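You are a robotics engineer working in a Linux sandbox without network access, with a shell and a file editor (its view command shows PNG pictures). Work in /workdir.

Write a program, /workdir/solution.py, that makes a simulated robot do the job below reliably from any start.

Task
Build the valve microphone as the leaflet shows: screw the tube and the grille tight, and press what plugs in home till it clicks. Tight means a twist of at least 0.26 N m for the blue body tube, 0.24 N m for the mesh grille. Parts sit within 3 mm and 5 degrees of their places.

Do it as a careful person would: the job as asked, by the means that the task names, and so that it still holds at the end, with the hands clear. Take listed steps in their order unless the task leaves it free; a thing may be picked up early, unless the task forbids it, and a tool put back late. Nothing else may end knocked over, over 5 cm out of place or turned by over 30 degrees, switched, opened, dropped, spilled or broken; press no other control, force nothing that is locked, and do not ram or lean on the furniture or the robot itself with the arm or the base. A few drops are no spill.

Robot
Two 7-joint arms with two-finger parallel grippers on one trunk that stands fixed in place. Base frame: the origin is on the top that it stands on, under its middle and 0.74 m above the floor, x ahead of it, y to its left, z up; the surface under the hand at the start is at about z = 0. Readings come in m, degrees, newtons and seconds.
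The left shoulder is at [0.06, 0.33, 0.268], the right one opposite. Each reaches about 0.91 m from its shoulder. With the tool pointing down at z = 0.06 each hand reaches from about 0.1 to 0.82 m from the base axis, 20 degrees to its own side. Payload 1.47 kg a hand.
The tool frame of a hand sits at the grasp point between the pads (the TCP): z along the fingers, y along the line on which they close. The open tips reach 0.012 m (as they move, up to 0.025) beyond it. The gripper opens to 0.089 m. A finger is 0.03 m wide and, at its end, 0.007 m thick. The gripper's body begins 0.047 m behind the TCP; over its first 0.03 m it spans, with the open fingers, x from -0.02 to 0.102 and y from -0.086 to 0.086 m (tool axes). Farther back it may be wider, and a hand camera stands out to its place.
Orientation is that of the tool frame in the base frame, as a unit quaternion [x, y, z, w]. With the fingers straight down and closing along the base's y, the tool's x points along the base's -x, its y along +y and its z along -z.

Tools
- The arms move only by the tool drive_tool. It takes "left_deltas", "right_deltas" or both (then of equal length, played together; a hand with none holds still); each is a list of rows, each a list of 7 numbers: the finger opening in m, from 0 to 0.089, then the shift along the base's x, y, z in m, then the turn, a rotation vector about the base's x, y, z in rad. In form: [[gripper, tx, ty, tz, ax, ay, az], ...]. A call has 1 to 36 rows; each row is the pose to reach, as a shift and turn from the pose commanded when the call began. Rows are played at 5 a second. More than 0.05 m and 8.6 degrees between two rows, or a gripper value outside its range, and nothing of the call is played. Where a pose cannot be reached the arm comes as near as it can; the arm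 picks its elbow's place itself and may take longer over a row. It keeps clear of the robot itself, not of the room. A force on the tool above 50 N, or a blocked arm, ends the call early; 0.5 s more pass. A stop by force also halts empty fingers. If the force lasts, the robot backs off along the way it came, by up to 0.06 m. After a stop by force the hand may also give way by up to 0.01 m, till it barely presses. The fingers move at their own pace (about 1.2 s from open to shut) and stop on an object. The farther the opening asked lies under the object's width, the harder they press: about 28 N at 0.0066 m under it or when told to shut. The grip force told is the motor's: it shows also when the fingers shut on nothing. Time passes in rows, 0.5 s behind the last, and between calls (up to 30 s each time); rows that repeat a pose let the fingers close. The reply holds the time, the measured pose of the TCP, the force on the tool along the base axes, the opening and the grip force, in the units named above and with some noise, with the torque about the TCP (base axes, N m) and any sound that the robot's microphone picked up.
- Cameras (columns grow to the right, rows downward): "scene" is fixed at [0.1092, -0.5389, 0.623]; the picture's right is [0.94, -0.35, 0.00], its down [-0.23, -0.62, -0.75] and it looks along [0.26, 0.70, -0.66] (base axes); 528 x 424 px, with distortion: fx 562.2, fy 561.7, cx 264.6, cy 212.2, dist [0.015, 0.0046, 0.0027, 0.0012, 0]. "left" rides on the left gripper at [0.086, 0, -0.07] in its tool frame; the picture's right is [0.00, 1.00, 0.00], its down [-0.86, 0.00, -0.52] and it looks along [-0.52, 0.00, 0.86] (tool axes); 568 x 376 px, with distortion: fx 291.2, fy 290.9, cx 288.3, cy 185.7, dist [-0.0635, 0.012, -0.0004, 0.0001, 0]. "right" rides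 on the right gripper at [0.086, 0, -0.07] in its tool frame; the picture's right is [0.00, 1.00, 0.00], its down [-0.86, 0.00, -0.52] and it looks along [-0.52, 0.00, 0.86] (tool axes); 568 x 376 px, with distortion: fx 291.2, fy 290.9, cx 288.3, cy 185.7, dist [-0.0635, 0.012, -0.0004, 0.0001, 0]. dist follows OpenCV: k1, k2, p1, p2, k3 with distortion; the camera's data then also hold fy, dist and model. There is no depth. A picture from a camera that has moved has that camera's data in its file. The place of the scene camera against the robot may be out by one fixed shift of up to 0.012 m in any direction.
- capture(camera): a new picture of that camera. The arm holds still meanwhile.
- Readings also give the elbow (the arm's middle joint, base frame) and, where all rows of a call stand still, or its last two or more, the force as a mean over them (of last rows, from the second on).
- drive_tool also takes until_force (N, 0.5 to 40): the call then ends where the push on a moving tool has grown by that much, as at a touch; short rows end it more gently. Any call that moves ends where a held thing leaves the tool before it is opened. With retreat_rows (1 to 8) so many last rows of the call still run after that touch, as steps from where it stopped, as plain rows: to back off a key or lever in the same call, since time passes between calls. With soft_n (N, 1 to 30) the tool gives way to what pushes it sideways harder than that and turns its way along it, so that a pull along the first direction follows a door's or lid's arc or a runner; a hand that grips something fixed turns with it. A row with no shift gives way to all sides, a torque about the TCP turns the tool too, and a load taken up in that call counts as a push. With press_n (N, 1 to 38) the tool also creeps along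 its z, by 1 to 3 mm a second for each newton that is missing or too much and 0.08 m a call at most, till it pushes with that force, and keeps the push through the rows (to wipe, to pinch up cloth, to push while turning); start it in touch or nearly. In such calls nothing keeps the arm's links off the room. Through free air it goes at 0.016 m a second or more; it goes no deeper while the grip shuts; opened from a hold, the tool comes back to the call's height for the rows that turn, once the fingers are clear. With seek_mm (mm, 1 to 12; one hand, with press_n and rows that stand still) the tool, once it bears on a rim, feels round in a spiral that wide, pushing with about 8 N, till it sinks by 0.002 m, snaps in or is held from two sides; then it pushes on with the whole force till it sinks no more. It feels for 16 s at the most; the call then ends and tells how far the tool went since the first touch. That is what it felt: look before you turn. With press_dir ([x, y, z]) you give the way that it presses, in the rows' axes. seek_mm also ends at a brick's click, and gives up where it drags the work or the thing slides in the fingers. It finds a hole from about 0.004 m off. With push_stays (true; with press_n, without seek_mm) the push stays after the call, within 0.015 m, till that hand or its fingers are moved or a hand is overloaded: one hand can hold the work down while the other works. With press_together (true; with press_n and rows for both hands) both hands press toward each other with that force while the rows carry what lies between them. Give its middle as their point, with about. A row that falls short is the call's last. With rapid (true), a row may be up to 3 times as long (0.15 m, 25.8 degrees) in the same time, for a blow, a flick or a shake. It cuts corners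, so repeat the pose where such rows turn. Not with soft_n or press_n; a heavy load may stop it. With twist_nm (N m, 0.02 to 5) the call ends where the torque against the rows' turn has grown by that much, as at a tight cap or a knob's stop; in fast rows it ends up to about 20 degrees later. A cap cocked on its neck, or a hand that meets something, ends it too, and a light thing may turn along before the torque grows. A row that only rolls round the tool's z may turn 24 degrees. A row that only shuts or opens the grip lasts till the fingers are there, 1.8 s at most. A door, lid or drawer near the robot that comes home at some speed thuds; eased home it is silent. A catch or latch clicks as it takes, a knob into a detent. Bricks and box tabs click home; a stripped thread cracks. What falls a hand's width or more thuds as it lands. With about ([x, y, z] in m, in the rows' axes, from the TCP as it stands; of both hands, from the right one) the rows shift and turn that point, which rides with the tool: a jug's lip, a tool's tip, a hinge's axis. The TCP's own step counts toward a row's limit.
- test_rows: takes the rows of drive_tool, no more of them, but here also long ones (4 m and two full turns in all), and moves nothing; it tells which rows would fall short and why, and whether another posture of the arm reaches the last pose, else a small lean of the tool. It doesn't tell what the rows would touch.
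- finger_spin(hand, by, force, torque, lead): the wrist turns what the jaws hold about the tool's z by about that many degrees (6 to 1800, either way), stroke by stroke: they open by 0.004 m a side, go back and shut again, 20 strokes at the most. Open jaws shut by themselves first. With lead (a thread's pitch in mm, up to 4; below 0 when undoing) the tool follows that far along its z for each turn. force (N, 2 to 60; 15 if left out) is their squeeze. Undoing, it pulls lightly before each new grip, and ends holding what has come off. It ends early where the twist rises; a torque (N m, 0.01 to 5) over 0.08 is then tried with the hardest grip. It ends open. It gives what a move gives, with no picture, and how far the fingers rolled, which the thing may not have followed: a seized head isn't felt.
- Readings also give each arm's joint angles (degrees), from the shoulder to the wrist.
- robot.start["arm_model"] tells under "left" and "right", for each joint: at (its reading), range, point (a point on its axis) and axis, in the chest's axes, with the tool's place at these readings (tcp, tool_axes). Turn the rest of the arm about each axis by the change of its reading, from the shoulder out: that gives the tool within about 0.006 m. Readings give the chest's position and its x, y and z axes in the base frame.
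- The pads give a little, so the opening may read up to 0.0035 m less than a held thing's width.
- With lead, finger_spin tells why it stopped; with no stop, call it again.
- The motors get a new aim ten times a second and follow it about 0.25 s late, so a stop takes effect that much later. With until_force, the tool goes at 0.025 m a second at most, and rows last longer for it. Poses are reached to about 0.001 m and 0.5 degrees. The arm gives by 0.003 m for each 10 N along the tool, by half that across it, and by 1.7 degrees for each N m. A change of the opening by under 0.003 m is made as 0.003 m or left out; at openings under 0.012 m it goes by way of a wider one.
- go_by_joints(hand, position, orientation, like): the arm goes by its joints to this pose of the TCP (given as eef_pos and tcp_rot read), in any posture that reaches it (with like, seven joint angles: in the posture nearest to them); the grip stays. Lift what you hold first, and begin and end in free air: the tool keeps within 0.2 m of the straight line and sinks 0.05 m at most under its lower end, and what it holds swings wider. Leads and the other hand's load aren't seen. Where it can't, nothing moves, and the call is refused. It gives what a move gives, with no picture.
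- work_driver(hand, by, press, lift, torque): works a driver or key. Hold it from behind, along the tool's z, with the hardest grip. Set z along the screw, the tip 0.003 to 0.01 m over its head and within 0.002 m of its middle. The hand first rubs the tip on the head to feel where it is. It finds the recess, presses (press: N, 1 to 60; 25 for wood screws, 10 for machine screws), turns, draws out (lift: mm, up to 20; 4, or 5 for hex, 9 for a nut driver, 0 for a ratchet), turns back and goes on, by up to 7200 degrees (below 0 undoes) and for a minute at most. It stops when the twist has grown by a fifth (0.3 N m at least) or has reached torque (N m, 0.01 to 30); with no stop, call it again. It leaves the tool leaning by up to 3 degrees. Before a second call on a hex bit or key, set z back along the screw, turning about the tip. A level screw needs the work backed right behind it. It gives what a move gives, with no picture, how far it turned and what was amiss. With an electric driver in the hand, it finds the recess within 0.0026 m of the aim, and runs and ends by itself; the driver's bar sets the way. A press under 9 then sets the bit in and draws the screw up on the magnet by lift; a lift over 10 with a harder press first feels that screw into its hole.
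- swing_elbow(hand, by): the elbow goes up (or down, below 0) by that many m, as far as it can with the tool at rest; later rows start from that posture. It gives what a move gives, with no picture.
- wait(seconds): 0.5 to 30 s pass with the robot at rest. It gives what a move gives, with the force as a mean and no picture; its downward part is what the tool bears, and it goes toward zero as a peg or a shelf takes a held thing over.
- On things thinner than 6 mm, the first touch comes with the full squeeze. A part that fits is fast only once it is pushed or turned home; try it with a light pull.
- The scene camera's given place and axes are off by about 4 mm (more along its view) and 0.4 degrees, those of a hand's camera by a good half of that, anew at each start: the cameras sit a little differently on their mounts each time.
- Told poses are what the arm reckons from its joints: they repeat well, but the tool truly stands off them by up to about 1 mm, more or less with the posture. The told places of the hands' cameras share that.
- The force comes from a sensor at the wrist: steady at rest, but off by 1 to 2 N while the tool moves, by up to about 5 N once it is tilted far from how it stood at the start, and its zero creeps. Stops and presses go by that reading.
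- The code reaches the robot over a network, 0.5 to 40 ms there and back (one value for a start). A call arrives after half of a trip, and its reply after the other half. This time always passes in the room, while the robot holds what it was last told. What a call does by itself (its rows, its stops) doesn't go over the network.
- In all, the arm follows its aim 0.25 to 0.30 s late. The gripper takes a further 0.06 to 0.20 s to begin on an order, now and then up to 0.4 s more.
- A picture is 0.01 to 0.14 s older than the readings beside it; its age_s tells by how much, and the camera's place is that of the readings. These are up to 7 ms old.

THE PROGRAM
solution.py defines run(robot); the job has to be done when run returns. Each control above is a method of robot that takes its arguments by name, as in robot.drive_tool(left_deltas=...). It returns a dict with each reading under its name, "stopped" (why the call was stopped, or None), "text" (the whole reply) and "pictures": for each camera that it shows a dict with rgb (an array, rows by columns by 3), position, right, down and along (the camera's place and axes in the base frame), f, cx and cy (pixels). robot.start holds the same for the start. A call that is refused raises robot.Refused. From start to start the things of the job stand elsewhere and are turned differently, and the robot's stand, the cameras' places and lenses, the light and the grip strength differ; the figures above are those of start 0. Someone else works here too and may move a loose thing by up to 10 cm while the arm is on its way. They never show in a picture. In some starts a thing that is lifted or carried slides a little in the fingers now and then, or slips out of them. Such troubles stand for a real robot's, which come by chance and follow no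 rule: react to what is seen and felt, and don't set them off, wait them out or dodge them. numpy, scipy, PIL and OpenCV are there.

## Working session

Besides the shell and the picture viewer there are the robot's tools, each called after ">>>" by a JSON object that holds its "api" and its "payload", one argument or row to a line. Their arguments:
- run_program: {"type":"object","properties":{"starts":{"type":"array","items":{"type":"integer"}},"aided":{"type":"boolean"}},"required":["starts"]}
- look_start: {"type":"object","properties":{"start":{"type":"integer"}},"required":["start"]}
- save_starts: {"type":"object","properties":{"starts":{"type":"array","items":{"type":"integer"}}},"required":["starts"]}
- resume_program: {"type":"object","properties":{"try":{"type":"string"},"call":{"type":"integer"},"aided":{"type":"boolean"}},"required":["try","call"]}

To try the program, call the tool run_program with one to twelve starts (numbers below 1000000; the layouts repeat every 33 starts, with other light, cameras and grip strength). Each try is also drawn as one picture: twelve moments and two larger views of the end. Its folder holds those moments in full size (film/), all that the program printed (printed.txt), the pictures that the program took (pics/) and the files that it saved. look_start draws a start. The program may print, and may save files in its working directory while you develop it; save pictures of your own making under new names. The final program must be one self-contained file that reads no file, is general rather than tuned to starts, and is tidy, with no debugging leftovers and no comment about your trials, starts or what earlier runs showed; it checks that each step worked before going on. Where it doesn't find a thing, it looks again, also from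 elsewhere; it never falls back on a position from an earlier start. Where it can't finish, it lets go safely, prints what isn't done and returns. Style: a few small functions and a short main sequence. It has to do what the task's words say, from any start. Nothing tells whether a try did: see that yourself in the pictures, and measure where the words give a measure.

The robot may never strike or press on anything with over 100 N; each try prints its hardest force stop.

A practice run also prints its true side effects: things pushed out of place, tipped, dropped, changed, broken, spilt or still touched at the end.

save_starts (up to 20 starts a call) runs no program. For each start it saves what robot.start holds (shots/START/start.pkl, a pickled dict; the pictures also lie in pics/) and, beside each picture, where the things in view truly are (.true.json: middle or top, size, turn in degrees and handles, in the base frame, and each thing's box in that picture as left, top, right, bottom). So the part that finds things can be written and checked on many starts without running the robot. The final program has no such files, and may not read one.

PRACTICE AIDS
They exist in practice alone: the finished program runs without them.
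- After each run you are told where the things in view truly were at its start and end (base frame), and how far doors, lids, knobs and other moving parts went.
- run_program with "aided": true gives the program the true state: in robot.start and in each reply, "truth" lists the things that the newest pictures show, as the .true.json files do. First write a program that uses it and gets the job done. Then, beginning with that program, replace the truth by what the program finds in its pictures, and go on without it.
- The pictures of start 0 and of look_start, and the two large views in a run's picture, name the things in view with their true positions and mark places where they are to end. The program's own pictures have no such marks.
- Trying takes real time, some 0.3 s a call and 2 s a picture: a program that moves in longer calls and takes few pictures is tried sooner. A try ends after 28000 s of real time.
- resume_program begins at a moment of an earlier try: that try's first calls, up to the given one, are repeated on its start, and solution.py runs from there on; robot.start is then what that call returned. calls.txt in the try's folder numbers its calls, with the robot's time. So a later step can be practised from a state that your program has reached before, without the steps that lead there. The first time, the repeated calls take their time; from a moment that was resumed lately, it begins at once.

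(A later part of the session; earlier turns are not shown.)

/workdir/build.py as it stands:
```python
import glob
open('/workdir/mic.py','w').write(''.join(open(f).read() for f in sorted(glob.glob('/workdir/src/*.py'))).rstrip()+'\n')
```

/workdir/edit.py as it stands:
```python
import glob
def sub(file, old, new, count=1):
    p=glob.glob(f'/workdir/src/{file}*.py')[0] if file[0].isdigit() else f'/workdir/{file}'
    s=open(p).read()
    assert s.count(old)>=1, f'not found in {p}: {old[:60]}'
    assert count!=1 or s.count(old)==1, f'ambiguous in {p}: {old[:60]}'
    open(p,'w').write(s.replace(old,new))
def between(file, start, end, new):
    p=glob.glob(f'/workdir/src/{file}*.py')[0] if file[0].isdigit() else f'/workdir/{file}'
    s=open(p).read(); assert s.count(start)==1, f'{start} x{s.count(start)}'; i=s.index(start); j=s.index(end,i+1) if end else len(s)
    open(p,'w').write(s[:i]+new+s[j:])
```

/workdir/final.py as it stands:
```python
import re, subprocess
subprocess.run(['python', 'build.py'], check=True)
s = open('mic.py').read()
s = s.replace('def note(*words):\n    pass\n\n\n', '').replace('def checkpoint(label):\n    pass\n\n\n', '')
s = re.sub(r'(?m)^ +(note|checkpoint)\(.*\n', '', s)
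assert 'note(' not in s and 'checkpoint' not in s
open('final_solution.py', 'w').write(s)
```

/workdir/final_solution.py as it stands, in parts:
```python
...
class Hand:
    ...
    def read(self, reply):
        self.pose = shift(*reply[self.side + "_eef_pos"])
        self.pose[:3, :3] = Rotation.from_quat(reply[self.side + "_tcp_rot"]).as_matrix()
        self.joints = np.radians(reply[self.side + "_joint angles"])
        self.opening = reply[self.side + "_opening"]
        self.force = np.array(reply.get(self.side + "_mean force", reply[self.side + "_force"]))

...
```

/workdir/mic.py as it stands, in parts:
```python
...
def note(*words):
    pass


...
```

```bash
cd /workdir; sed -n 1420,1740p final_solution.py
```

```text
        seen = bench.survey(hand)
        if hand.mount is EYE:
            hand.calibrate(seen)
        views += seen
    bench.surveys += 1
    for name in FLAT:
        bench.places[name], merit = search(name, views, bench.places)
    if merit < STILL:
        raise Trouble("the base doesn't show")
    bench.places["base"] = turn_base(bench.places["base"], views, bench.built())
    bench.clutter.update(views, bench.shapes())
    for name in SHAPES:
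        if name in SEATS and name not in bench.fitted and name not in [hand.load for hand in bench.hands]:
            hints = [bench.places["base"] @ seat_of(name) @ shift(z=0.002)] if name == bench.next_part() else []
            bench.places[name], merit = search(name, views, bench.poses(), TABLE, hints, partial(bench.suspicion, name))
    bench.clutter.update([], bench.shapes())


def is_round(name):
    return name not in FLAT_GRIPS


def fitting_costs(bench, hand, name):
    """For each kind of grasp, how hard it would be for this hand to bring the part to its place, at worst by a new hold."""
    grasps = list({(g.kind, *np.round(g.pose[:2, 1], 3)): g for g in top_grasps(name)[::-1]}.values())
    poses = shift(z=FALLS.get(name, PRESSED)) @ bench.places["base"] @ seat_of(name) @ np.array([g.pose for g in grasps])
    openings = np.array([np.clip(g.opening, g.width - 0.004, g.width + 0.007) for g in grasps])
    cost = bench.effort(hand, poses, openings, (0, 0.02, 0.06), [name], way=UP)
    return {g.kind: min(RISKY, *(c for c, h in zip(cost, grasps) if h.kind == g.kind)) for g in grasps}


def as_grasped(name, T):
    """A resting part's pose, turned within its symmetry to how its grasps count it."""
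    if "ring" in name and way_of(T) == 2:
        return T @ shift(z=0.0065) @ turn("x", 180)
    return frame(T[:3, 3], T[:3, 2], UP) if name in SIDE_GRIPS and way_of(T) == 1 else T


def choose_grasp(bench, name, hands, fitting):
    """The cheapest way to take a resting part: the hand and the grasp."""
    T = as_grasped(name, bench.places[name])
    way = way_of(T) * (name in SIDE_GRIPS)
    grasps = (top_grasps, side_grasps, foot_grasps)[way](name) + loose_grasps(name)
    poses, openings = T @ np.array([g.pose for g in grasps]), np.array([g.opening for g in grasps])
    cost = np.array([g.cost for g in grasps]) + 2 * (1 + poses[:, 2, 2]) + NEVER * (poses[:, 2, 2] > 0.05 - 0.4 * (way_of(T) > 0))
    easiest = {hand: min(g.cost + fitting[hand][g.kind] for g in top_grasps(name)) for hand in bench.hands}
    choices = []
    for hand in hands:
        turning = 0.3 * norm(steps_to(hand.pose[None], poses)[:, 3:], axis=1) * (len(hands) == 1)
        onward = [min(easiest.values()) + sum(2 + 2 * (width == g.width) for part, width in bench.tried if part == name) if g.kind == "loose"
                  else easiest[hand.other] if way else min(fitting[hand][g.kind], easiest[hand.other] + (5 if name == "post" else NEVER))
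                  for g in grasps]
        best, least = cheapest(cost + turning + onward, lambda k: bench.effort(hand, poses[k], openings[k], (0, 0.015, 0.04, 0.08), [name]))
        if best is not None:
            choices.append((least + norm(T[:3, 3] - hand.arm.points[0]), hand, grasps[best]))
    if not choices:
        bench.missed.append((name, T))
        raise Trouble(f"no hand reaches the {name}")
    return min(choices, key=lambda choice: choice[0])[1:]


def fetch(bench, name):
    """Gives the hand that holds the part as it is needed for fitting, and the part's seat."""
    for _ in range(3):
        fitting = {hand: fitting_costs(bench, hand, name) for hand in bench.hands}
        hand = next((hand for hand in bench.hands if hand.load), None) or pick(bench, name, fitting)
        if not hand.loose:
            awkward = hand.held[2, 2] > -0.6 if name in SIDE_GRIPS else name == "post" and choose_seat(bench, hand) is None
            if awkward and min(fitting[hand.other].values()) < RISKY:
                hand = hand_over(bench, hand, fitting[hand.other])
            seat = choose_seat(bench, hand)
            if seat is not None:
                return hand, seat
        put_down(bench, hand, fitting)
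    raise Trouble(f"no hand can bring the {name} to its place")


def put_down(bench, hand, fitting=None):
    """Sets what the hand holds down in the open, where it is easy to take again for fitting, and lets go of it."""
    name = hand.load
    low = min([hand.pose[2, 3] - 0.03] + [skin(s, 0.005)[:, 2].min() for s in hand.carried()])
    middle = middle_of(hand.carried() or hand.shapes()[:2])
    spots = np.array([shift(x, y, 0.01 - low) @ turn("z", yaw) @ shift(*-middle[:2]) @ hand.pose
                      for x, y, yaw in product(np.arange(0.2, 0.46, 0.02), np.arange(-0.46, 0.5, 0.02), range(0, 360, 45))])
    ground = apply(spots @ inv(hand.pose), middle[None])[:, 0] * [1, 1, 0] + 0.005 * UP
    things = [s for s in bench.shapes() if s.half[:2].min() < 0.09]
    rims = Solid([bar("wood", 210, width, 0, 9, (209, width - 1), axes=bench.places[n]) for n, width in zip(BOARDS, (210, 250))])
    room = np.minimum(np.minimum(Solid(things).distance(ground), bench.clutter.distance(ground)), rims.distance(ground) + 0.02)
    retakes = retaking(name, hand.pose @ hand.held) if fitting else []

    def efforts(k):
        again = [bench.effort(h, spots[k] @ inv(hand.pose) @ pose, g.opening, (0, 0.04)) + (fitting[h][g.kind] if g.kind in fitting[h]
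                 else min(fitting[h.other].values())) for h in bench.hands for g, pose in retakes]
        return bench.effort(hand, spots[k], hand.opening, (0.01, 0.05), way=UP) + np.min(again or [0], axis=0).clip(max=2 * RISKY)

    bench.park(hand.other)
    best, _ = cheapest(3 * crowding(room[:, None], 0.08) + 3 * np.abs(ground[:, 1]), efforts)
    if best is not None:
        bench.travel(hand, spots[best], 0.05, UP)
    hand.move(shift(z=-hand.pose[2, 3]) @ hand.pose, 0.003, until_force=3)
    place = hand.pose @ hand.held
    hand.release(0.005)
    if name:
        bench.places[name] = place
    bench.rise(hand)


def retaking(name, T):
    """A few of the best grasps for a part that comes to rest at this pose, each with its pose of the tool."""
    T = as_grasped(name, T)
    grasps = (top_grasps, side_grasps, foot_grasps)[way_of(T) * (name in SIDE_GRIPS)](name)
    sound = sorted((g for g in grasps if abs((T @ g.pose)[2, 1]) < 0.2 and (T @ g.pose)[2, 2] < -0.6), key=lambda g: -g.cost)
    distinct = {tuple(np.round((T @ g.pose)[:2, 0] * 0.8)): g for g in sound}
    return [(g, T @ g.pose) for g in sorted(distinct.values(), key=lambda g: g.cost)[:4]]


def search_near(bench, name, views, reach):
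    middle = apply(bench.places[name], middle_of(SHAPES[name])[None])[:, :2]
    return search(name, views, bench.poses(), middle + [[-reach], [reach]], (), partial(bench.suspicion, name))


def look_for(bench, hand, name, approach):
    """Finds a part near where it was, from above and aside of the way that the hand will come. Gives the view."""
    sights = apply(bench.places[name], RANDOM.choice(surface(name)[0], 24)) + 0.003 * UP
    bench.park(hand.other)
    bench.vantage(hand, sights, lambda ways: 4 * np.abs(ways @ approach - 0.8), (0.21, 0.25), (50, 65, 80), bench.shapes([name]))
    view = hand.look()
    T, merit = search_near(bench, name, [view], 0.12)
    if merit < (SURE if has_moved(name, bench.places[name], T) else STILL):
        bench.missed.append((name, bench.places[name]))
        raise Trouble(f"the {name} is not where it was")
    bench.places[name] = T
    return view


def approach(bench, hand, name, grasp, back):
    """Brings the hand to so far behind a grasp, with the fingers set for it. Gives the part's pose as the grasp counts it."""
    T = as_grasped(name, bench.places[name])
    hand.set_grip(min(hand.grip, grasp.opening))
    bench.travel(hand, T @ grasp.pose, back)
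    hand.set_grip(grasp.opening)
    return T


def close_in(bench, name, fitting):
    """Brings a hand close over a part, looking at it on the way. Gives the hand and the grasp, or None if the part was moved."""
    hand, grasp = choose_grasp(bench, name, bench.hands, fitting)
    views = [look_for(bench, hand, name, (as_grasped(name, bench.places[name]) @ grasp.pose @ CAMERA)[:3, 2])]
    for hands, back in ((bench.hands, 0.08), (None, 0.03)):
        hand, grasp = choose_grasp(bench, name, hands or [hand], fitting)
        bench.park(hand.other)
        approach(bench, hand, name, grasp, back)
        if Solid(bench.shapes([name])).hides(apply(bench.places[name], studs(name)), (hand.pose @ CAMERA)[:3, 3]).mean() > 0.7:
            continue
        views.append(hand.look())
        T, merit = settle(name, bench.places[name], views[-1:], bench.poses())
        moved = has_moved(name, bench.places[name], T)
        if merit < (SURE if moved else STILL) or moved and not hands:
            hand.glide(hand.pose @ shift(z=back - 0.09))
            return None
        if moved:
            views, bench.places[name] = views[-1:], T
        bench.places[name], _ = search_near(bench, name, views, 0.05) if hands else settle(name, bench.places[name], views, bench.poses())
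    return hand, grasp


def way_out(bench, name):
    """The shift by which a resting part gets farthest from the things beside it without running into one."""
    points = apply(bench.places[name], studs(name))
    beside = Solid([s for s in bench.shapes([name]) if top_of(s) > points[:, 2].min() + 0.004])
    ways = np.array([(turn("z", bearing) @ [0.045, 0, 0, 0])[:3] for bearing in range(0, 360, 20)])
    path = points + np.linspace(0, 1, 6)[:, None, None] * ways[:, None, None]
    room = np.minimum(beside.distance(path), bench.clutter.distance(path.reshape(-1, 3)).reshape(path.shape[:3])).clip(max=0.07)
    least = room.min(2)
    return ways[np.argmax(room[:, -1].mean(1) + least[:, -1] + 10 * (least - least[:, :1].clip(max=0.005)).min(1).clip(max=0))]


def drag_out(bench, name):
    """Draws a part that the fingers don't get round over the table into the open, with their shut tips on its top."""
    look_for(bench, min(bench.hands, key=lambda hand: norm(bench.places[name][:3, 3] - hand.arm.points[0])), name, -UP)
    points, way = apply(bench.places[name], studs(name)), way_out(bench, name)
    crests = points[[(p[2] > points[norm((points - p)[:, :2], axis=1) < 0.008, 2] - 0.001).all() for p in points]]
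    off = norm((crests - points.mean(0))[:, :2], axis=1)
    tips = [grasp(0, 0, lean / 30, roll, side * lean, 0, -15 * np.sign(side * lean)) for roll, side, lean in
            product(range(0, 360, 30), (-1, 1), (0, 15, 30, 45))]
    near = np.argsort(off)[:24]
    poses = np.array([shift(*crests[k]) @ tip.pose for k in near for tip in tips])
    cost = np.array([60 * off[k] + tip.cost for k in near for tip in tips])
    choices = [(*cheapest(cost, lambda k: sum(bench.effort(hand, shift(*moved) @ poses[k], SHUT, (0.002, 0.02, 0.05), [name], way=UP)
                                              for moved in (0 * way, way))), hand) for hand in bench.hands]
    best, _, hand = min(choices, key=lambda choice: choice[1])
    if best is not None:
        bench.park(hand.other)
        hand.set_grip(SHUT)
        bench.travel(hand, poses[best], 0.03, UP)
        hand.tare()
        hand.move(shift(z=-0.004) @ poses[best], 0.002, until_force=3)
        start = hand.pose
        for _ in range(15):
            hand.slide(4, *way[:2] / 15 * (norm((hand.force - hand.rest)[:2]) < 9))
        bench.places[name] = shift(*(hand.pose - start)[:2, 3]) @ bench.places[name]
        bench.rise(hand)


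def pick(bench, name, fitting):
    """Takes a part from where it rests, and gives the hand that holds it."""
    heights = apply(bench.places[name], studs(name))[:, 2]
    if bench.misses(name, bench.places[name]) >= 2 and heights.min() < 0.005 and heights.max() < 0.03 + 0.03 * (name in THREADED):
        drag_out(bench, name)
    choice = close_in(bench, name, fitting) or close_in(bench, name, fitting)
    if not choice:
        raise Trouble(f"the {name} is not where it was")
    hand, grasp = choice
    T = approach(bench, hand, name, grasp, 0.02)
    bench.missed.append((name, T))
    bench.tried += [(name, grasp.width)] * (grasp.kind == "loose")
    hand.take(name, T, grasp)
    bench.taken.add(name)
    del bench.places[name], bench.missed[-1]
    hand.move(shift(z=0.03) @ hand.pose if way_of(T) == 0 else hand.pose @ shift(z=-0.03), 0.005, until_force=15)
    bench.rise(hand)
    feel_load(hand, [hand.look()])
    return hand


def feel_load(hand, views, others=()):
    """Finds how the part sits between the fingers."""
    pivot, doubt = hand.slack()
    T, found = refit(placed(SHAPES[hand.load], hand.held), hand.pose, views, doubt, hand.shapes()[:8] + list(others), pivot)
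    if found > 0.25:
        hand.held = inv(hand.pose) @ T @ hand.held
    if hand.load == "rubber ring" and colour_match(hand.load, 0, (hand.pose @ hand.held)[None], views)[0] < 0.15:
        hand.load = None
        raise Trouble("the rubber ring is not on the fingers")


def hand_over(bench, giver, fitting):
    """Passes a part to the other hand, which takes it by its top end, and gives that hand."""
    taker, name = giver.other, giver.load
    if is_round(name):
        giver.held = frame(giver.held[:3, 3], giver.held[:3, 2], UP if abs(giver.held[2, 2]) < 0.8 else EYE[0, :3])
    elif inv(giver.held)[2, 3] > 0.06:  # the post is alike at both ends, so the free one serves as its top
        giver.held = giver.held @ shift(z=0.125) @ turn("x", 180)
    part, grasps = giver.held, top_grasps(name)
    solid = Solid(gripper(giver.opening) + gripper(giver.loosened(0.01)))

    def closeness(grasp):
        points, margin = cloud(round(grasp.opening / MM))
        room = solid.distance(apply(part @ grasp.pose, points))
        return crowding(room[None] + 0.001, margin)[0] + 1 - (part @ grasp.pose)[2, 0]

    grasp = grasps[cheapest(np.array([g.cost + fitting[g.kind] - 1 for g in grasps]), lambda k: [closeness(grasps[i]) for i in k])[0]]
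    between = part @ grasp.pose
    pair = frame(between[:3, 3], UP - between[:3, 2], UP + between[:3, 2] + 0.01 * between[:3, 0])
    spots = np.array([shift(x, y, z) @ turn("z", bearing) @ frame([0, 0, 0], [0, -giver.sign, 0], -UP) @ turn("z", lean) @ inv(pair)
                      for x, y, z, bearing, lean in product((0.26, 0.32, 0.38), np.arange(-0.16, 0.25, 0.08), (0.09, 0.13, 0.17, 0.22),
                                                            (-30, 0, 30), (0, -30, 30))])

    def efforts(k):
        return (bench.effort(giver, spots[k], giver.opening, (0, 0.03, 0.06), spare=0.025)
                + bench.effort(taker, spots[k] @ between, grasp.opening, (0, 0.03, 0.06, 0.1), spare=0.025)
                + crowding(bench.room(giver, apply(spots[k] @ part, surface(name)[0][::20])), 0.04))

    best, _ = cheapest(12 * spots[:, 2, 3] + 3 * np.abs(spots[:, 1, 3]), efforts)
    bench.travel(giver, spots[best])
    taker.set_grip(grasp.opening)
    own, views = giver.look(), []
    feel_load(giver, [own])
    for back in (0.08, 0.025):
        bench.travel(taker, giver.pose @ giver.held @ grasp.pose, back)
        views.append(taker.look())
    T = sight_load(giver, own, views)
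    bench.travel(taker, T @ grasp.pose, 0.015)
    taker.take(name, T, grasp)
    giver.release(0.01)
    giver.glide(giver.pose @ shift(z=-0.06))
    feel_load(taker, [taker.look()])
    bench.park(giver)
    return taker


def sight_load(holder, own, views):
    """Where the other arm has to expect the held part, from the holder's view and from the other arm's."""
    shapes, tips = placed(SHAPES[holder.load], holder.held), fingers(holder.opening)
    pivot, doubt = holder.slack()

    def part(x):
        return about(pivot, x[:6])

    def tool(x):
        return nudge(holder.pose, x[6:])

    near = placed(tips, holder.pose)
    targets = [(own, shapes, lambda x: inv(own.pose) @ holder.pose @ part(x), own.fingers)]
    for v in views:
        targets.append((v, shapes, lambda x, v=v: inv(v.pose) @ tool(x) @ part(x), v.fingers + near))
        targets.append((v, tips[:2], lambda x, v=v: inv(v.pose) @ tool(x), v.fingers + near[2:] + placed(shapes, holder.pose)))
    x, _ = align(targets, spans(doubt, BETWEEN_ARMS))
    return tool(x) @ part(x) @ holder.held


# ---------------------------------------------------------------- fitting parts

# Where each part's lower end comes to sit on the base, and the height at which it meets what takes it, in mm.
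SEATS = {
    "transformer": (-11.3, -7.6, 77.5, 84), "capacitor": (-9.85, 9.1, 77.5, 84), "valve": (12.65, 0, 77.5, 84),
    "circuit board": (0, 0, 77.6, 84), "rubber ring": (0, 0, 62, 77.6), "tube": (0, 0, 68, 77.6),
    "brass ring": (0, 0, 148, 164), "capsule": (0, 0, 166, 173.6), "grille": (0, 0, 154, 164),
    "post": (56.6, 0, 14.4, 35.3), "pop screen": (56.6, 0, 124.4, 139.4),
}
FALLS = {"rubber ring": 0.072}  # it is let go over the valve, which the fingers inside it can't pass
PRESSED = -0.003  # a hand that presses comes so much lower than what it holds


def seat_of(name):
    return shift(*np.array(SEATS[name][:3]) * MM)


def choose_seat(bench, hand):
    """The held part's place on the base, rolled so that the hand has most room there, or None if it has too little."""
    name = hand.load
```

```bash
cd /workdir; sed -n 1740,2100p final_solution.py
```

```text
    name = hand.load
    seats = np.array([seat_of(name) @ turn("z", roll) for roll in (ROUND if is_round(name) else (0, 180))])
    poses = tool_at(bench, hand, seats, FALLS.get(name, PRESSED))
    cost = np.maximum(*(bench.effort(hand, poses, opening, (0, 0.01, 0.03, 0.06), way=UP, spare=spare)
                        for opening, spare in ((hand.opening, 0), (hand.loosened(0.0035), 0.004))))
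    return seats[cost.argmin()] if cost.min() < NEVER else None


def tool_at(bench, hand, seat, height):
    """The tool's pose that holds the part so high over its seat."""
    return shift(z=height) @ bench.places["base"] @ seat @ inv(hand.held)


def height_over(bench, hand, seat):
    return (hand.pose @ hand.held - bench.places["base"] @ seat)[2, 3]


def depth_of(name):
    """How far a part goes down after it meets what takes it."""
    return (SEATS[name][3] - SEATS[name][2]) * MM


def relate(bench, hand, own):
    """Corrects how the part sits in the hand and where the base stands for that hand, from its own view and the other hand's."""
    watch, built = hand.other.look(), bench.built()
    base, _ = refit(built, bench.places["base"], [own, watch], (2, 2, 1, 0, 0, 1.5), hand.shapes()[:8] + hand.carried())
    bare = [view.beside(built, fit(built, base, [view], (1, 1, 1, 0, 0, 1), hand.shapes()[:8] + hand.carried(), (4, 2))[0], hand.shapes()[:8])
            for view in (own, watch)]
    feel_load(hand, bare, placed(built, base))
    load = placed(SHAPES[hand.load], hand.held)
    pivot, doubt = hand.slack()

    def part(x):
        return hand.pose @ about(pivot, x[:6])

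    def stand(x):
        return base @ about(shift(z=0.08), x[6:12])

    targets = []
    for view, beside in zip((own, watch), bare):
        def camera(x, view=view):
            return inv(nudge(view.pose, x[12:] * (view is watch)))
        screen = view.fingers + hand.shapes()[:8] * (view is watch)
        targets += [(beside, load, lambda x, camera=camera: camera(x) @ part(x), screen + placed(built, base)),
                    (view, built, lambda x, camera=camera: camera(x) @ stand(x), screen + hand.carried())]
    x, found = align(targets, spans(doubt, (1.5, 1.5, 1, 0.2, 0.2, 1.5), BETWEEN_ARMS), (6, 3, 2, 2))
    if found[::2].max() < 0.15 or found[1::2].max() < 0.25:
        raise Trouble(f"the {hand.load} or the base doesn't show where it should")
    hand.held, bench.places["base"] = inv(hand.pose) @ part(x) @ hand.held, stand(x)


def present(bench, hand, seat):
    """Holds the part true just over its place, with the other hand watching from the side."""
    name = hand.load
    low = FALLS.get(name, depth_of(name)) + 0.006
    tops = [top_of(s) for s in bench.built() if norm(s.pose[:2, 3] - seat[:2, 3]) < 0.03]
    high = max(max(tops) - seat[2, 3] + 0.012, low + 0.006)
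    bench.park(hand.other)
    bench.travel(hand, tool_at(bench, hand, seat, low), high - low, UP)
    own, lowered = hand.look(), placed(hand.body(), shift(z=low - high))
    foot = RANDOM.choice(surface(name)[0][surface(name)[0][:, 2] < 0.018], 16)
    along = 0.7 if name in DISCS else 1  # the watcher looks along the line on which the fingers close, but not at a disc's edge
    bench.vantage(hand.other, apply(bench.places["base"] @ seat, foot) + (low - 0.005) * UP,
                  lambda ways: 7 * (1 - np.abs(ways @ hand.pose[:3, 1]) / along) ** 2 - ways[:, 2], (0.14, 0.18, 0.23, 0.29), (12, 25, 40, 55),
                  bench.shapes() + lowered[:12], placed(lowered, shift(z=-0.01)))
    relate(bench, hand, own)
    hand.move(tool_at(bench, hand, seat, high), 0.005)
    hand.glide(tool_at(bench, hand, seat, low), 9 if name == "tube" else 4)  # the tube may have to push the rubber ring level
    relate(bench, hand, hand.look())
    hand.move_exactly(tool_at(bench, hand, seat, low - 0.003))


def enter(bench, hand, seat):
    """Lowers the part into or over what takes it. Where it comes to stand on the rim, it slides round in a spiral."""
    name = hand.load
    bench.swing(hand.other, PARKED)
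    hand.tare()
    hand.move(tool_at(bench, hand, seat, -0.002), 0.001, rest=0, until_force=3)
    hand.call("wait", seconds=0.5)
    inside = min(depth_of(name) - 0.0018, max(height_over(bench, hand, seat) - 0.0015, depth_of(name) - max(0.003, 0.3 * depth_of(name))))
    angles = np.sqrt(17.5 * np.arange(60))
    steps = list(np.diff(0.08 * MM * angles * np.exp(1j * angles)))
    for _ in range(90):
        if hand.clicked or height_over(bench, hand, seat) < inside:
            return hand.ease(2)
        step = steps.pop(0) if steps and hand.push() > 1.5 else 0
        hand.slide(2.8, step.real, step.imag)
    raise Trouble(f"the {name} did not go in")


def press_home(bench, hand, seat):
    """Pushes a plug in, harder and harder, till it clicks."""
    for _ in range(60):
        if not hand.clicked and hand.push() < 32 and height_over(bench, hand, seat) > -0.005:
            hand.bear(hand.push() + 5)
    hand.ease()
    if not hand.clicked:
        raise Trouble(f"the {hand.load} did not click home")
    hand.release(0.0035)


def lay_down(bench, hand, seat):
    """Sets a part down on its shoulder or its thread."""
    for _ in range(15):
        if hand.push() < 5 and height_over(bench, hand, seat) > -0.002:
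            hand.bear(hand.push() + 4)
    hand.ease()
    if height_over(bench, hand, seat) > 0.004 + 0.003 * (hand.load in THREADED):
        raise Trouble(f"the {hand.load} did not go down")
    hand.release(0.004)


def let_fall(bench, hand, seat):
    """Lets the rubber ring slide off the fingers and fall round the head, where the tube will push it level."""
    name, watcher = hand.load, hand.other
    round_head = np.array([[(turn("z", bearing) @ [0.026, 0, z, 1])[:3] for z in np.arange(0, 0.022, 0.002)] for bearing in range(0, 360, 10)])
    round_head = apply(bench.places["base"] @ seat, round_head)

    def shows(view):
        return ((view.likeness("rubber") * ~view.blind)[view.indices(round_head)].max(1) > 0.5).mean() > 0.4

    hand.move_exactly(tool_at(bench, hand, seat, FALLS[name]))
    hand.release(0.0035)
    bench.fitted[name] = seat
    if not shows(watcher.look()):
        bench.rise(hand)
        bench.park(hand)
        bench.vantage(watcher, round_head[:, 5], lambda ways: 0, (0.18, 0.23), (40, 55), bench.shapes([name]))
        if not shows(watcher.look()):
            del bench.fitted[name]
            raise Trouble(f"the {name} does not show round the head")


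def straddle(bench, hand, grip, opening):
    """Brings the open fingers to a grip on the base or on what it bears, which is given in the base's frame."""
    bench.park(hand.other)
    hand.set_grip(opening)
    bench.travel(hand, bench.places["base"] @ grip, 0.06)
    find_base(bench, hand)
    hand.glide(bench.places["base"] @ grip)
    hand.move_exactly(bench.places["base"] @ grip)


def find_base(bench, hand):
    T, found = refit(bench.built(), bench.places["base"], [hand.look()], (1.5, 1.5, 0.3, 0, 0, 1.5))
    if found < 0.25:
        raise Trouble("the base or a part on it is not where it was")
    bench.places["base"] = T


def tighten(bench, name):
    """Takes a part that stands on its thread along its axis, and screws it tight."""
    grasps = [g for g in top_grasps(name) if g.cost == 0]
    poses, opening = bench.poses()[name] @ np.array([g.pose for g in grasps]), grasps[0].width + 0.014

    def cost(hand):
        wrist = hand.arm.solve(poses)[0][:, 6] ** 2
        return bench.effort(hand, poses, opening, (0, 0.06), [name]) + 0.5 * wrist + norm((hand.pose - poses[0])[:3, 3])

    hand = min(bench.hands, key=lambda hand: cost(hand).min())
    straddle(bench, hand, bench.fitted[name] @ grasps[cost(hand).argmin()].pose, opening)
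    for _ in range(3):
        reply = hand.call("finger_spin", hand=hand.side, by=1100, force=25, torque=0.34, lead=1.3)
        hand.grip = hand.opening
        if reply["stopped"]:
            break
    hand.set_grip(opening)
    bench.rise(hand)
    if "rose to the torque" not in reply["text"]:
        raise Trouble(f"the {name} did not get tight")
    follow_base(bench, hand)


def follow_base(bench, hand):
    """Finds how far the base has turned along with a thread, from a look at the post's socket."""
    T = bench.places["base"]
    over_socket = apply(T @ seat_of("post"), np.array([[0, y, depth_of("post") + 0.003] for y in (-0.02, 0, 0.02)]))
    bench.vantage(hand, over_socket, lambda ways: 2 * (1 + ways @ T[:3, 0]), (0.2, 0.25), (35, 50), bench.shapes())
    bench.places["base"] = turn_base(T, [hand.look()], bench.built())


def hardship(bench, T):
    """How hard the hardest of the remaining parts would be to fit if the base stood at this pose."""
    trial, costs = copy(bench), []
    trial.places, trial.fitted = {"base": T}, dict(bench.fitted)
    while name := trial.next_part():
        costs += [min(min(fitting_costs(trial, hand, name).values()) for hand in bench.hands)]
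        trial.fitted[name] = seat_of(name)
    return max(costs)


def best_slide(bench):
    """The shift of the base that makes fitting easiest, and keeps its foot clear of all else."""
    things = Solid(bench.shapes(["base", *bench.fitted]))
    slides = np.array([turn("z", bearing) @ shift(x=length) @ turn("z", -bearing) for length in (0.02, 0.038) for bearing in range(-90, 91, 30)])
    feet = apply(slides @ bench.places["base"], skin(SHAPES["base"][0], 0.005)).reshape(-1, 3)
    room = np.minimum(things.distance(feet), bench.clutter.distance(feet)).reshape(len(slides), -1)
    cost = 2 * crowding(room, 0.015) + 20 * norm(slides[:, :3, 3], axis=1)
    return slides[cheapest(cost, lambda k: [hardship(bench, slides[i] @ bench.places["base"]) for i in k])[0]]


def slide_base(bench, slide):
    """Takes the base by its head, if a hand gets at that, and slides it over the table."""
    grasps = [g for g in top_grasps("base") if g.opening > g.width + 0.01]
    poses, opening = bench.places["base"] @ np.array([g.pose for g in grasps]), grasps[0].opening
    costs = [bench.effort(hand, poses, opening, (0, 0.06)) + bench.effort(hand, slide @ poses, opening, (0, 0.06), ["base", *bench.fitted])
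             + [g.cost for g in grasps] for hand in bench.hands]
    side, best = np.unravel_index(np.argmin(costs), np.shape(costs))
    if costs[side][best] < NEVER:
        hand = bench.hands[side]
        straddle(bench, hand, grasps[best].pose, opening)
        start = hand.pose
        hand.set_grip(grasps[best].width - 0.011)
        hand.move(slide @ start, 0.002, until_force=25)
        hand.release(0.012)
        bench.places["base"] = bench.judged = shift(*(hand.pose - start)[:2, 3]) @ bench.places["base"]
        bench.rise(hand)
        find_base(bench, hand)


def make_room(bench):
    """Slides the base a little where it is found too close to the robot for some part to be fitted with ease."""
    if norm((bench.places["base"] - bench.judged)[:2, 3]) > 0.015 and not any(hand.load for hand in bench.hands):
        if len(bench.hands[0].mishaps) < 3 and len(bench.fitted) < 4 and hardship(bench, bench.places["base"]) > 4:
            slide_base(bench, best_slide(bench))
        bench.judged = bench.places["base"]


# ---------------------------------------------------------------- the job

ATTEMPTS = 10


def draw_back(bench, keep):
    """Takes both hands clear after something went amiss. A part stays in the hand only if it is to be kept."""
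    for hand in sorted(bench.hands, key=lambda hand: bool(hand.load)):
        if not hand.load and hand.other.load and norm((hand.pose - hand.other.pose)[:3, 3]) < 0.1:
            hand.release(0.006)
            hand.move(hand.pose @ shift(z=-0.06), 0.005, until_force=8)
        elif not hand.load and hand.pose[2, 3] < 0.06:
            hand.release(0.004)
        bench.rise(hand)
    for hand in bench.hands:
        if hand.load and not keep or not hand.load and hand.opening > hand.grip + 0.004:
            put_down(bench, hand)


def fit_part(bench, name):
    if name in bench.fitted:
        return
    make_room(bench)
    hand, seat = fetch(bench, name)
    present(bench, hand, seat)
    if name in FALLS:
        let_fall(bench, hand, seat)
    else:
        enter(bench, hand, seat)
        (lay_down if name in THREADED or "ring" in name else press_home)(bench, hand, seat)
    bench.fitted[name] = seat
    bench.rise(hand)
    bench.park(hand.other)


def stand_clear(bench, _):
    """Leaves both hands empty and away from the work."""
    draw_back(bench, keep=False)
    for hand in bench.hands:
        bench.park(hand)


def persist(bench, step, name):
    """Takes a step; after each mishap it draws back, surveys the table anew and tries again. Tells whether the step got done."""
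    for attempt in range(ATTEMPTS):
        try:
            if attempt:
                draw_back(bench, keep=attempt % 3 > 0)
            if attempt or not bench.places:
                take_stock(bench)
            step(bench, name)
        except Trouble as trouble:
            print(f"{name}: {trouble}")
            for hand in bench.hands:
                hand.mishaps.append(hand.aim)
        else:
            for hand in bench.hands:
                hand.mishaps.clear()
            return True
    return False


def run(robot):
    bench = Bench(robot)
    steps = [(step, name) for name in SEATS for step in ([fit_part, tighten] if name in THREADED else [fit_part])]
    while steps and persist(bench, *steps[0]):
        steps.pop(0)
    persist(bench, stand_clear, "hands")
    if steps:
        print("not done:", ", ".join(f"{'tightening' if step is tighten else 'fitting'} the {name}" for step, name in steps))
```

```bash
cd /workdir; export OMP_NUM_THREADS=1; cat > lint.py <<'EOF'
import ast, re, sys
s = open(sys.argv[1]).read()
t = ast.parse(s)
names = [n.id for n in ast.walk(t) if isinstance(n, ast.Name) and isinstance(n.ctx, ast.Load)] + [n.attr for n in ast.walk(t) if isinstance(n, ast.Attribute) and isinstance(n.ctx, ast.Load)]
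for n in ast.walk(t):
    if isinstance(n, (ast.FunctionDef, ast.ClassDef)) and n.name not in names and not n.name.startswith('__'):
        print('unused def', n.name)
    if isinstance(n, (ast.Import, ast.ImportFrom)):
        for a in n.names:
            if (a.asname or a.name) not in names: print('unused import', a.name)
    if isinstance(n, ast.Attribute) and isinstance(n.ctx, ast.Store) and n.attr not in names:
        print('unused attr', n.attr)
    if isinstance(n, ast.FunctionDef):
        loads = {m.id for m in ast.walk(n) if isinstance(m, ast.Name) and isinstance(m.ctx, ast.Load)}
        for m in ast.walk(n):
            if isinstance(m, ast.Name) and isinstance(m.ctx, ast.Store) and m.id not in loads and m.id != '_': print('unused local', n.name, m.id)
        for a in n.args.args:
            if a.arg not in loads and a.arg not in ('self', '_'): print('unused arg', n.name, a.arg)
for n in t.body:
    if isinstance(n, ast.Assign):
        for m in ast.walk(n):
            if isinstance(m, ast.Name) and isinstance(m.ctx, ast.Store) and m.id not in names: print('unused global', m.id)
print('triple blanks', len(re.findall(r'\n\n\n\n', s)), 'max line', max(map(len, s.splitlines())), 'lines', s.count('\n'))
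EOF
python - <<'EOF'
s=open('final.py').read()
s=s.replace("assert 'note('", "s = re.sub(r'\\n{4,}', '\\n\\n\\n', s)\nassert 'note('")
open('final.py','w').write(s)
EOF
python final.py; python lint.py final_solution.py; cp final_solution.py solution.py; python -c "import solution"
```

```text
unused local side_grasps k
unused def run
unused local rise gap
triple blanks 0 max line 165 lines 2033
```

```bash
cd /workdir; export OMP_NUM_THREADS=1; python - <<'EOF'
from edit import sub
sub('55', "for (j, edge), (k, depth), roll, side, lean, gap in product(enumerate(edges), enumerate(depths), rolls, (-1, 1),\n                                                                    (0, -12, 12, -24, 24), (6, 3.5, 2.2)):",
 "for (j, edge), depth, roll, side, lean, gap in product(enumerate(edges), depths, rolls, (-1, 1), (0, -12, 12, -24, 24), (6, 3.5, 2.2)):")
sub('60', "gap, nearest = KDTree(own[:, :2])", "_, nearest = KDTree(own[:, :2])")
EOF
python final.py; python lint.py final_solution.py; cp final_solution.py solution.py; python -c "import solution"; md5sum solution.py
```

```text
unused def run
triple blanks 0 max line 165 lines 2032
2ee8e42611e4eee10fdb684b34b45dbd  solution.py
```

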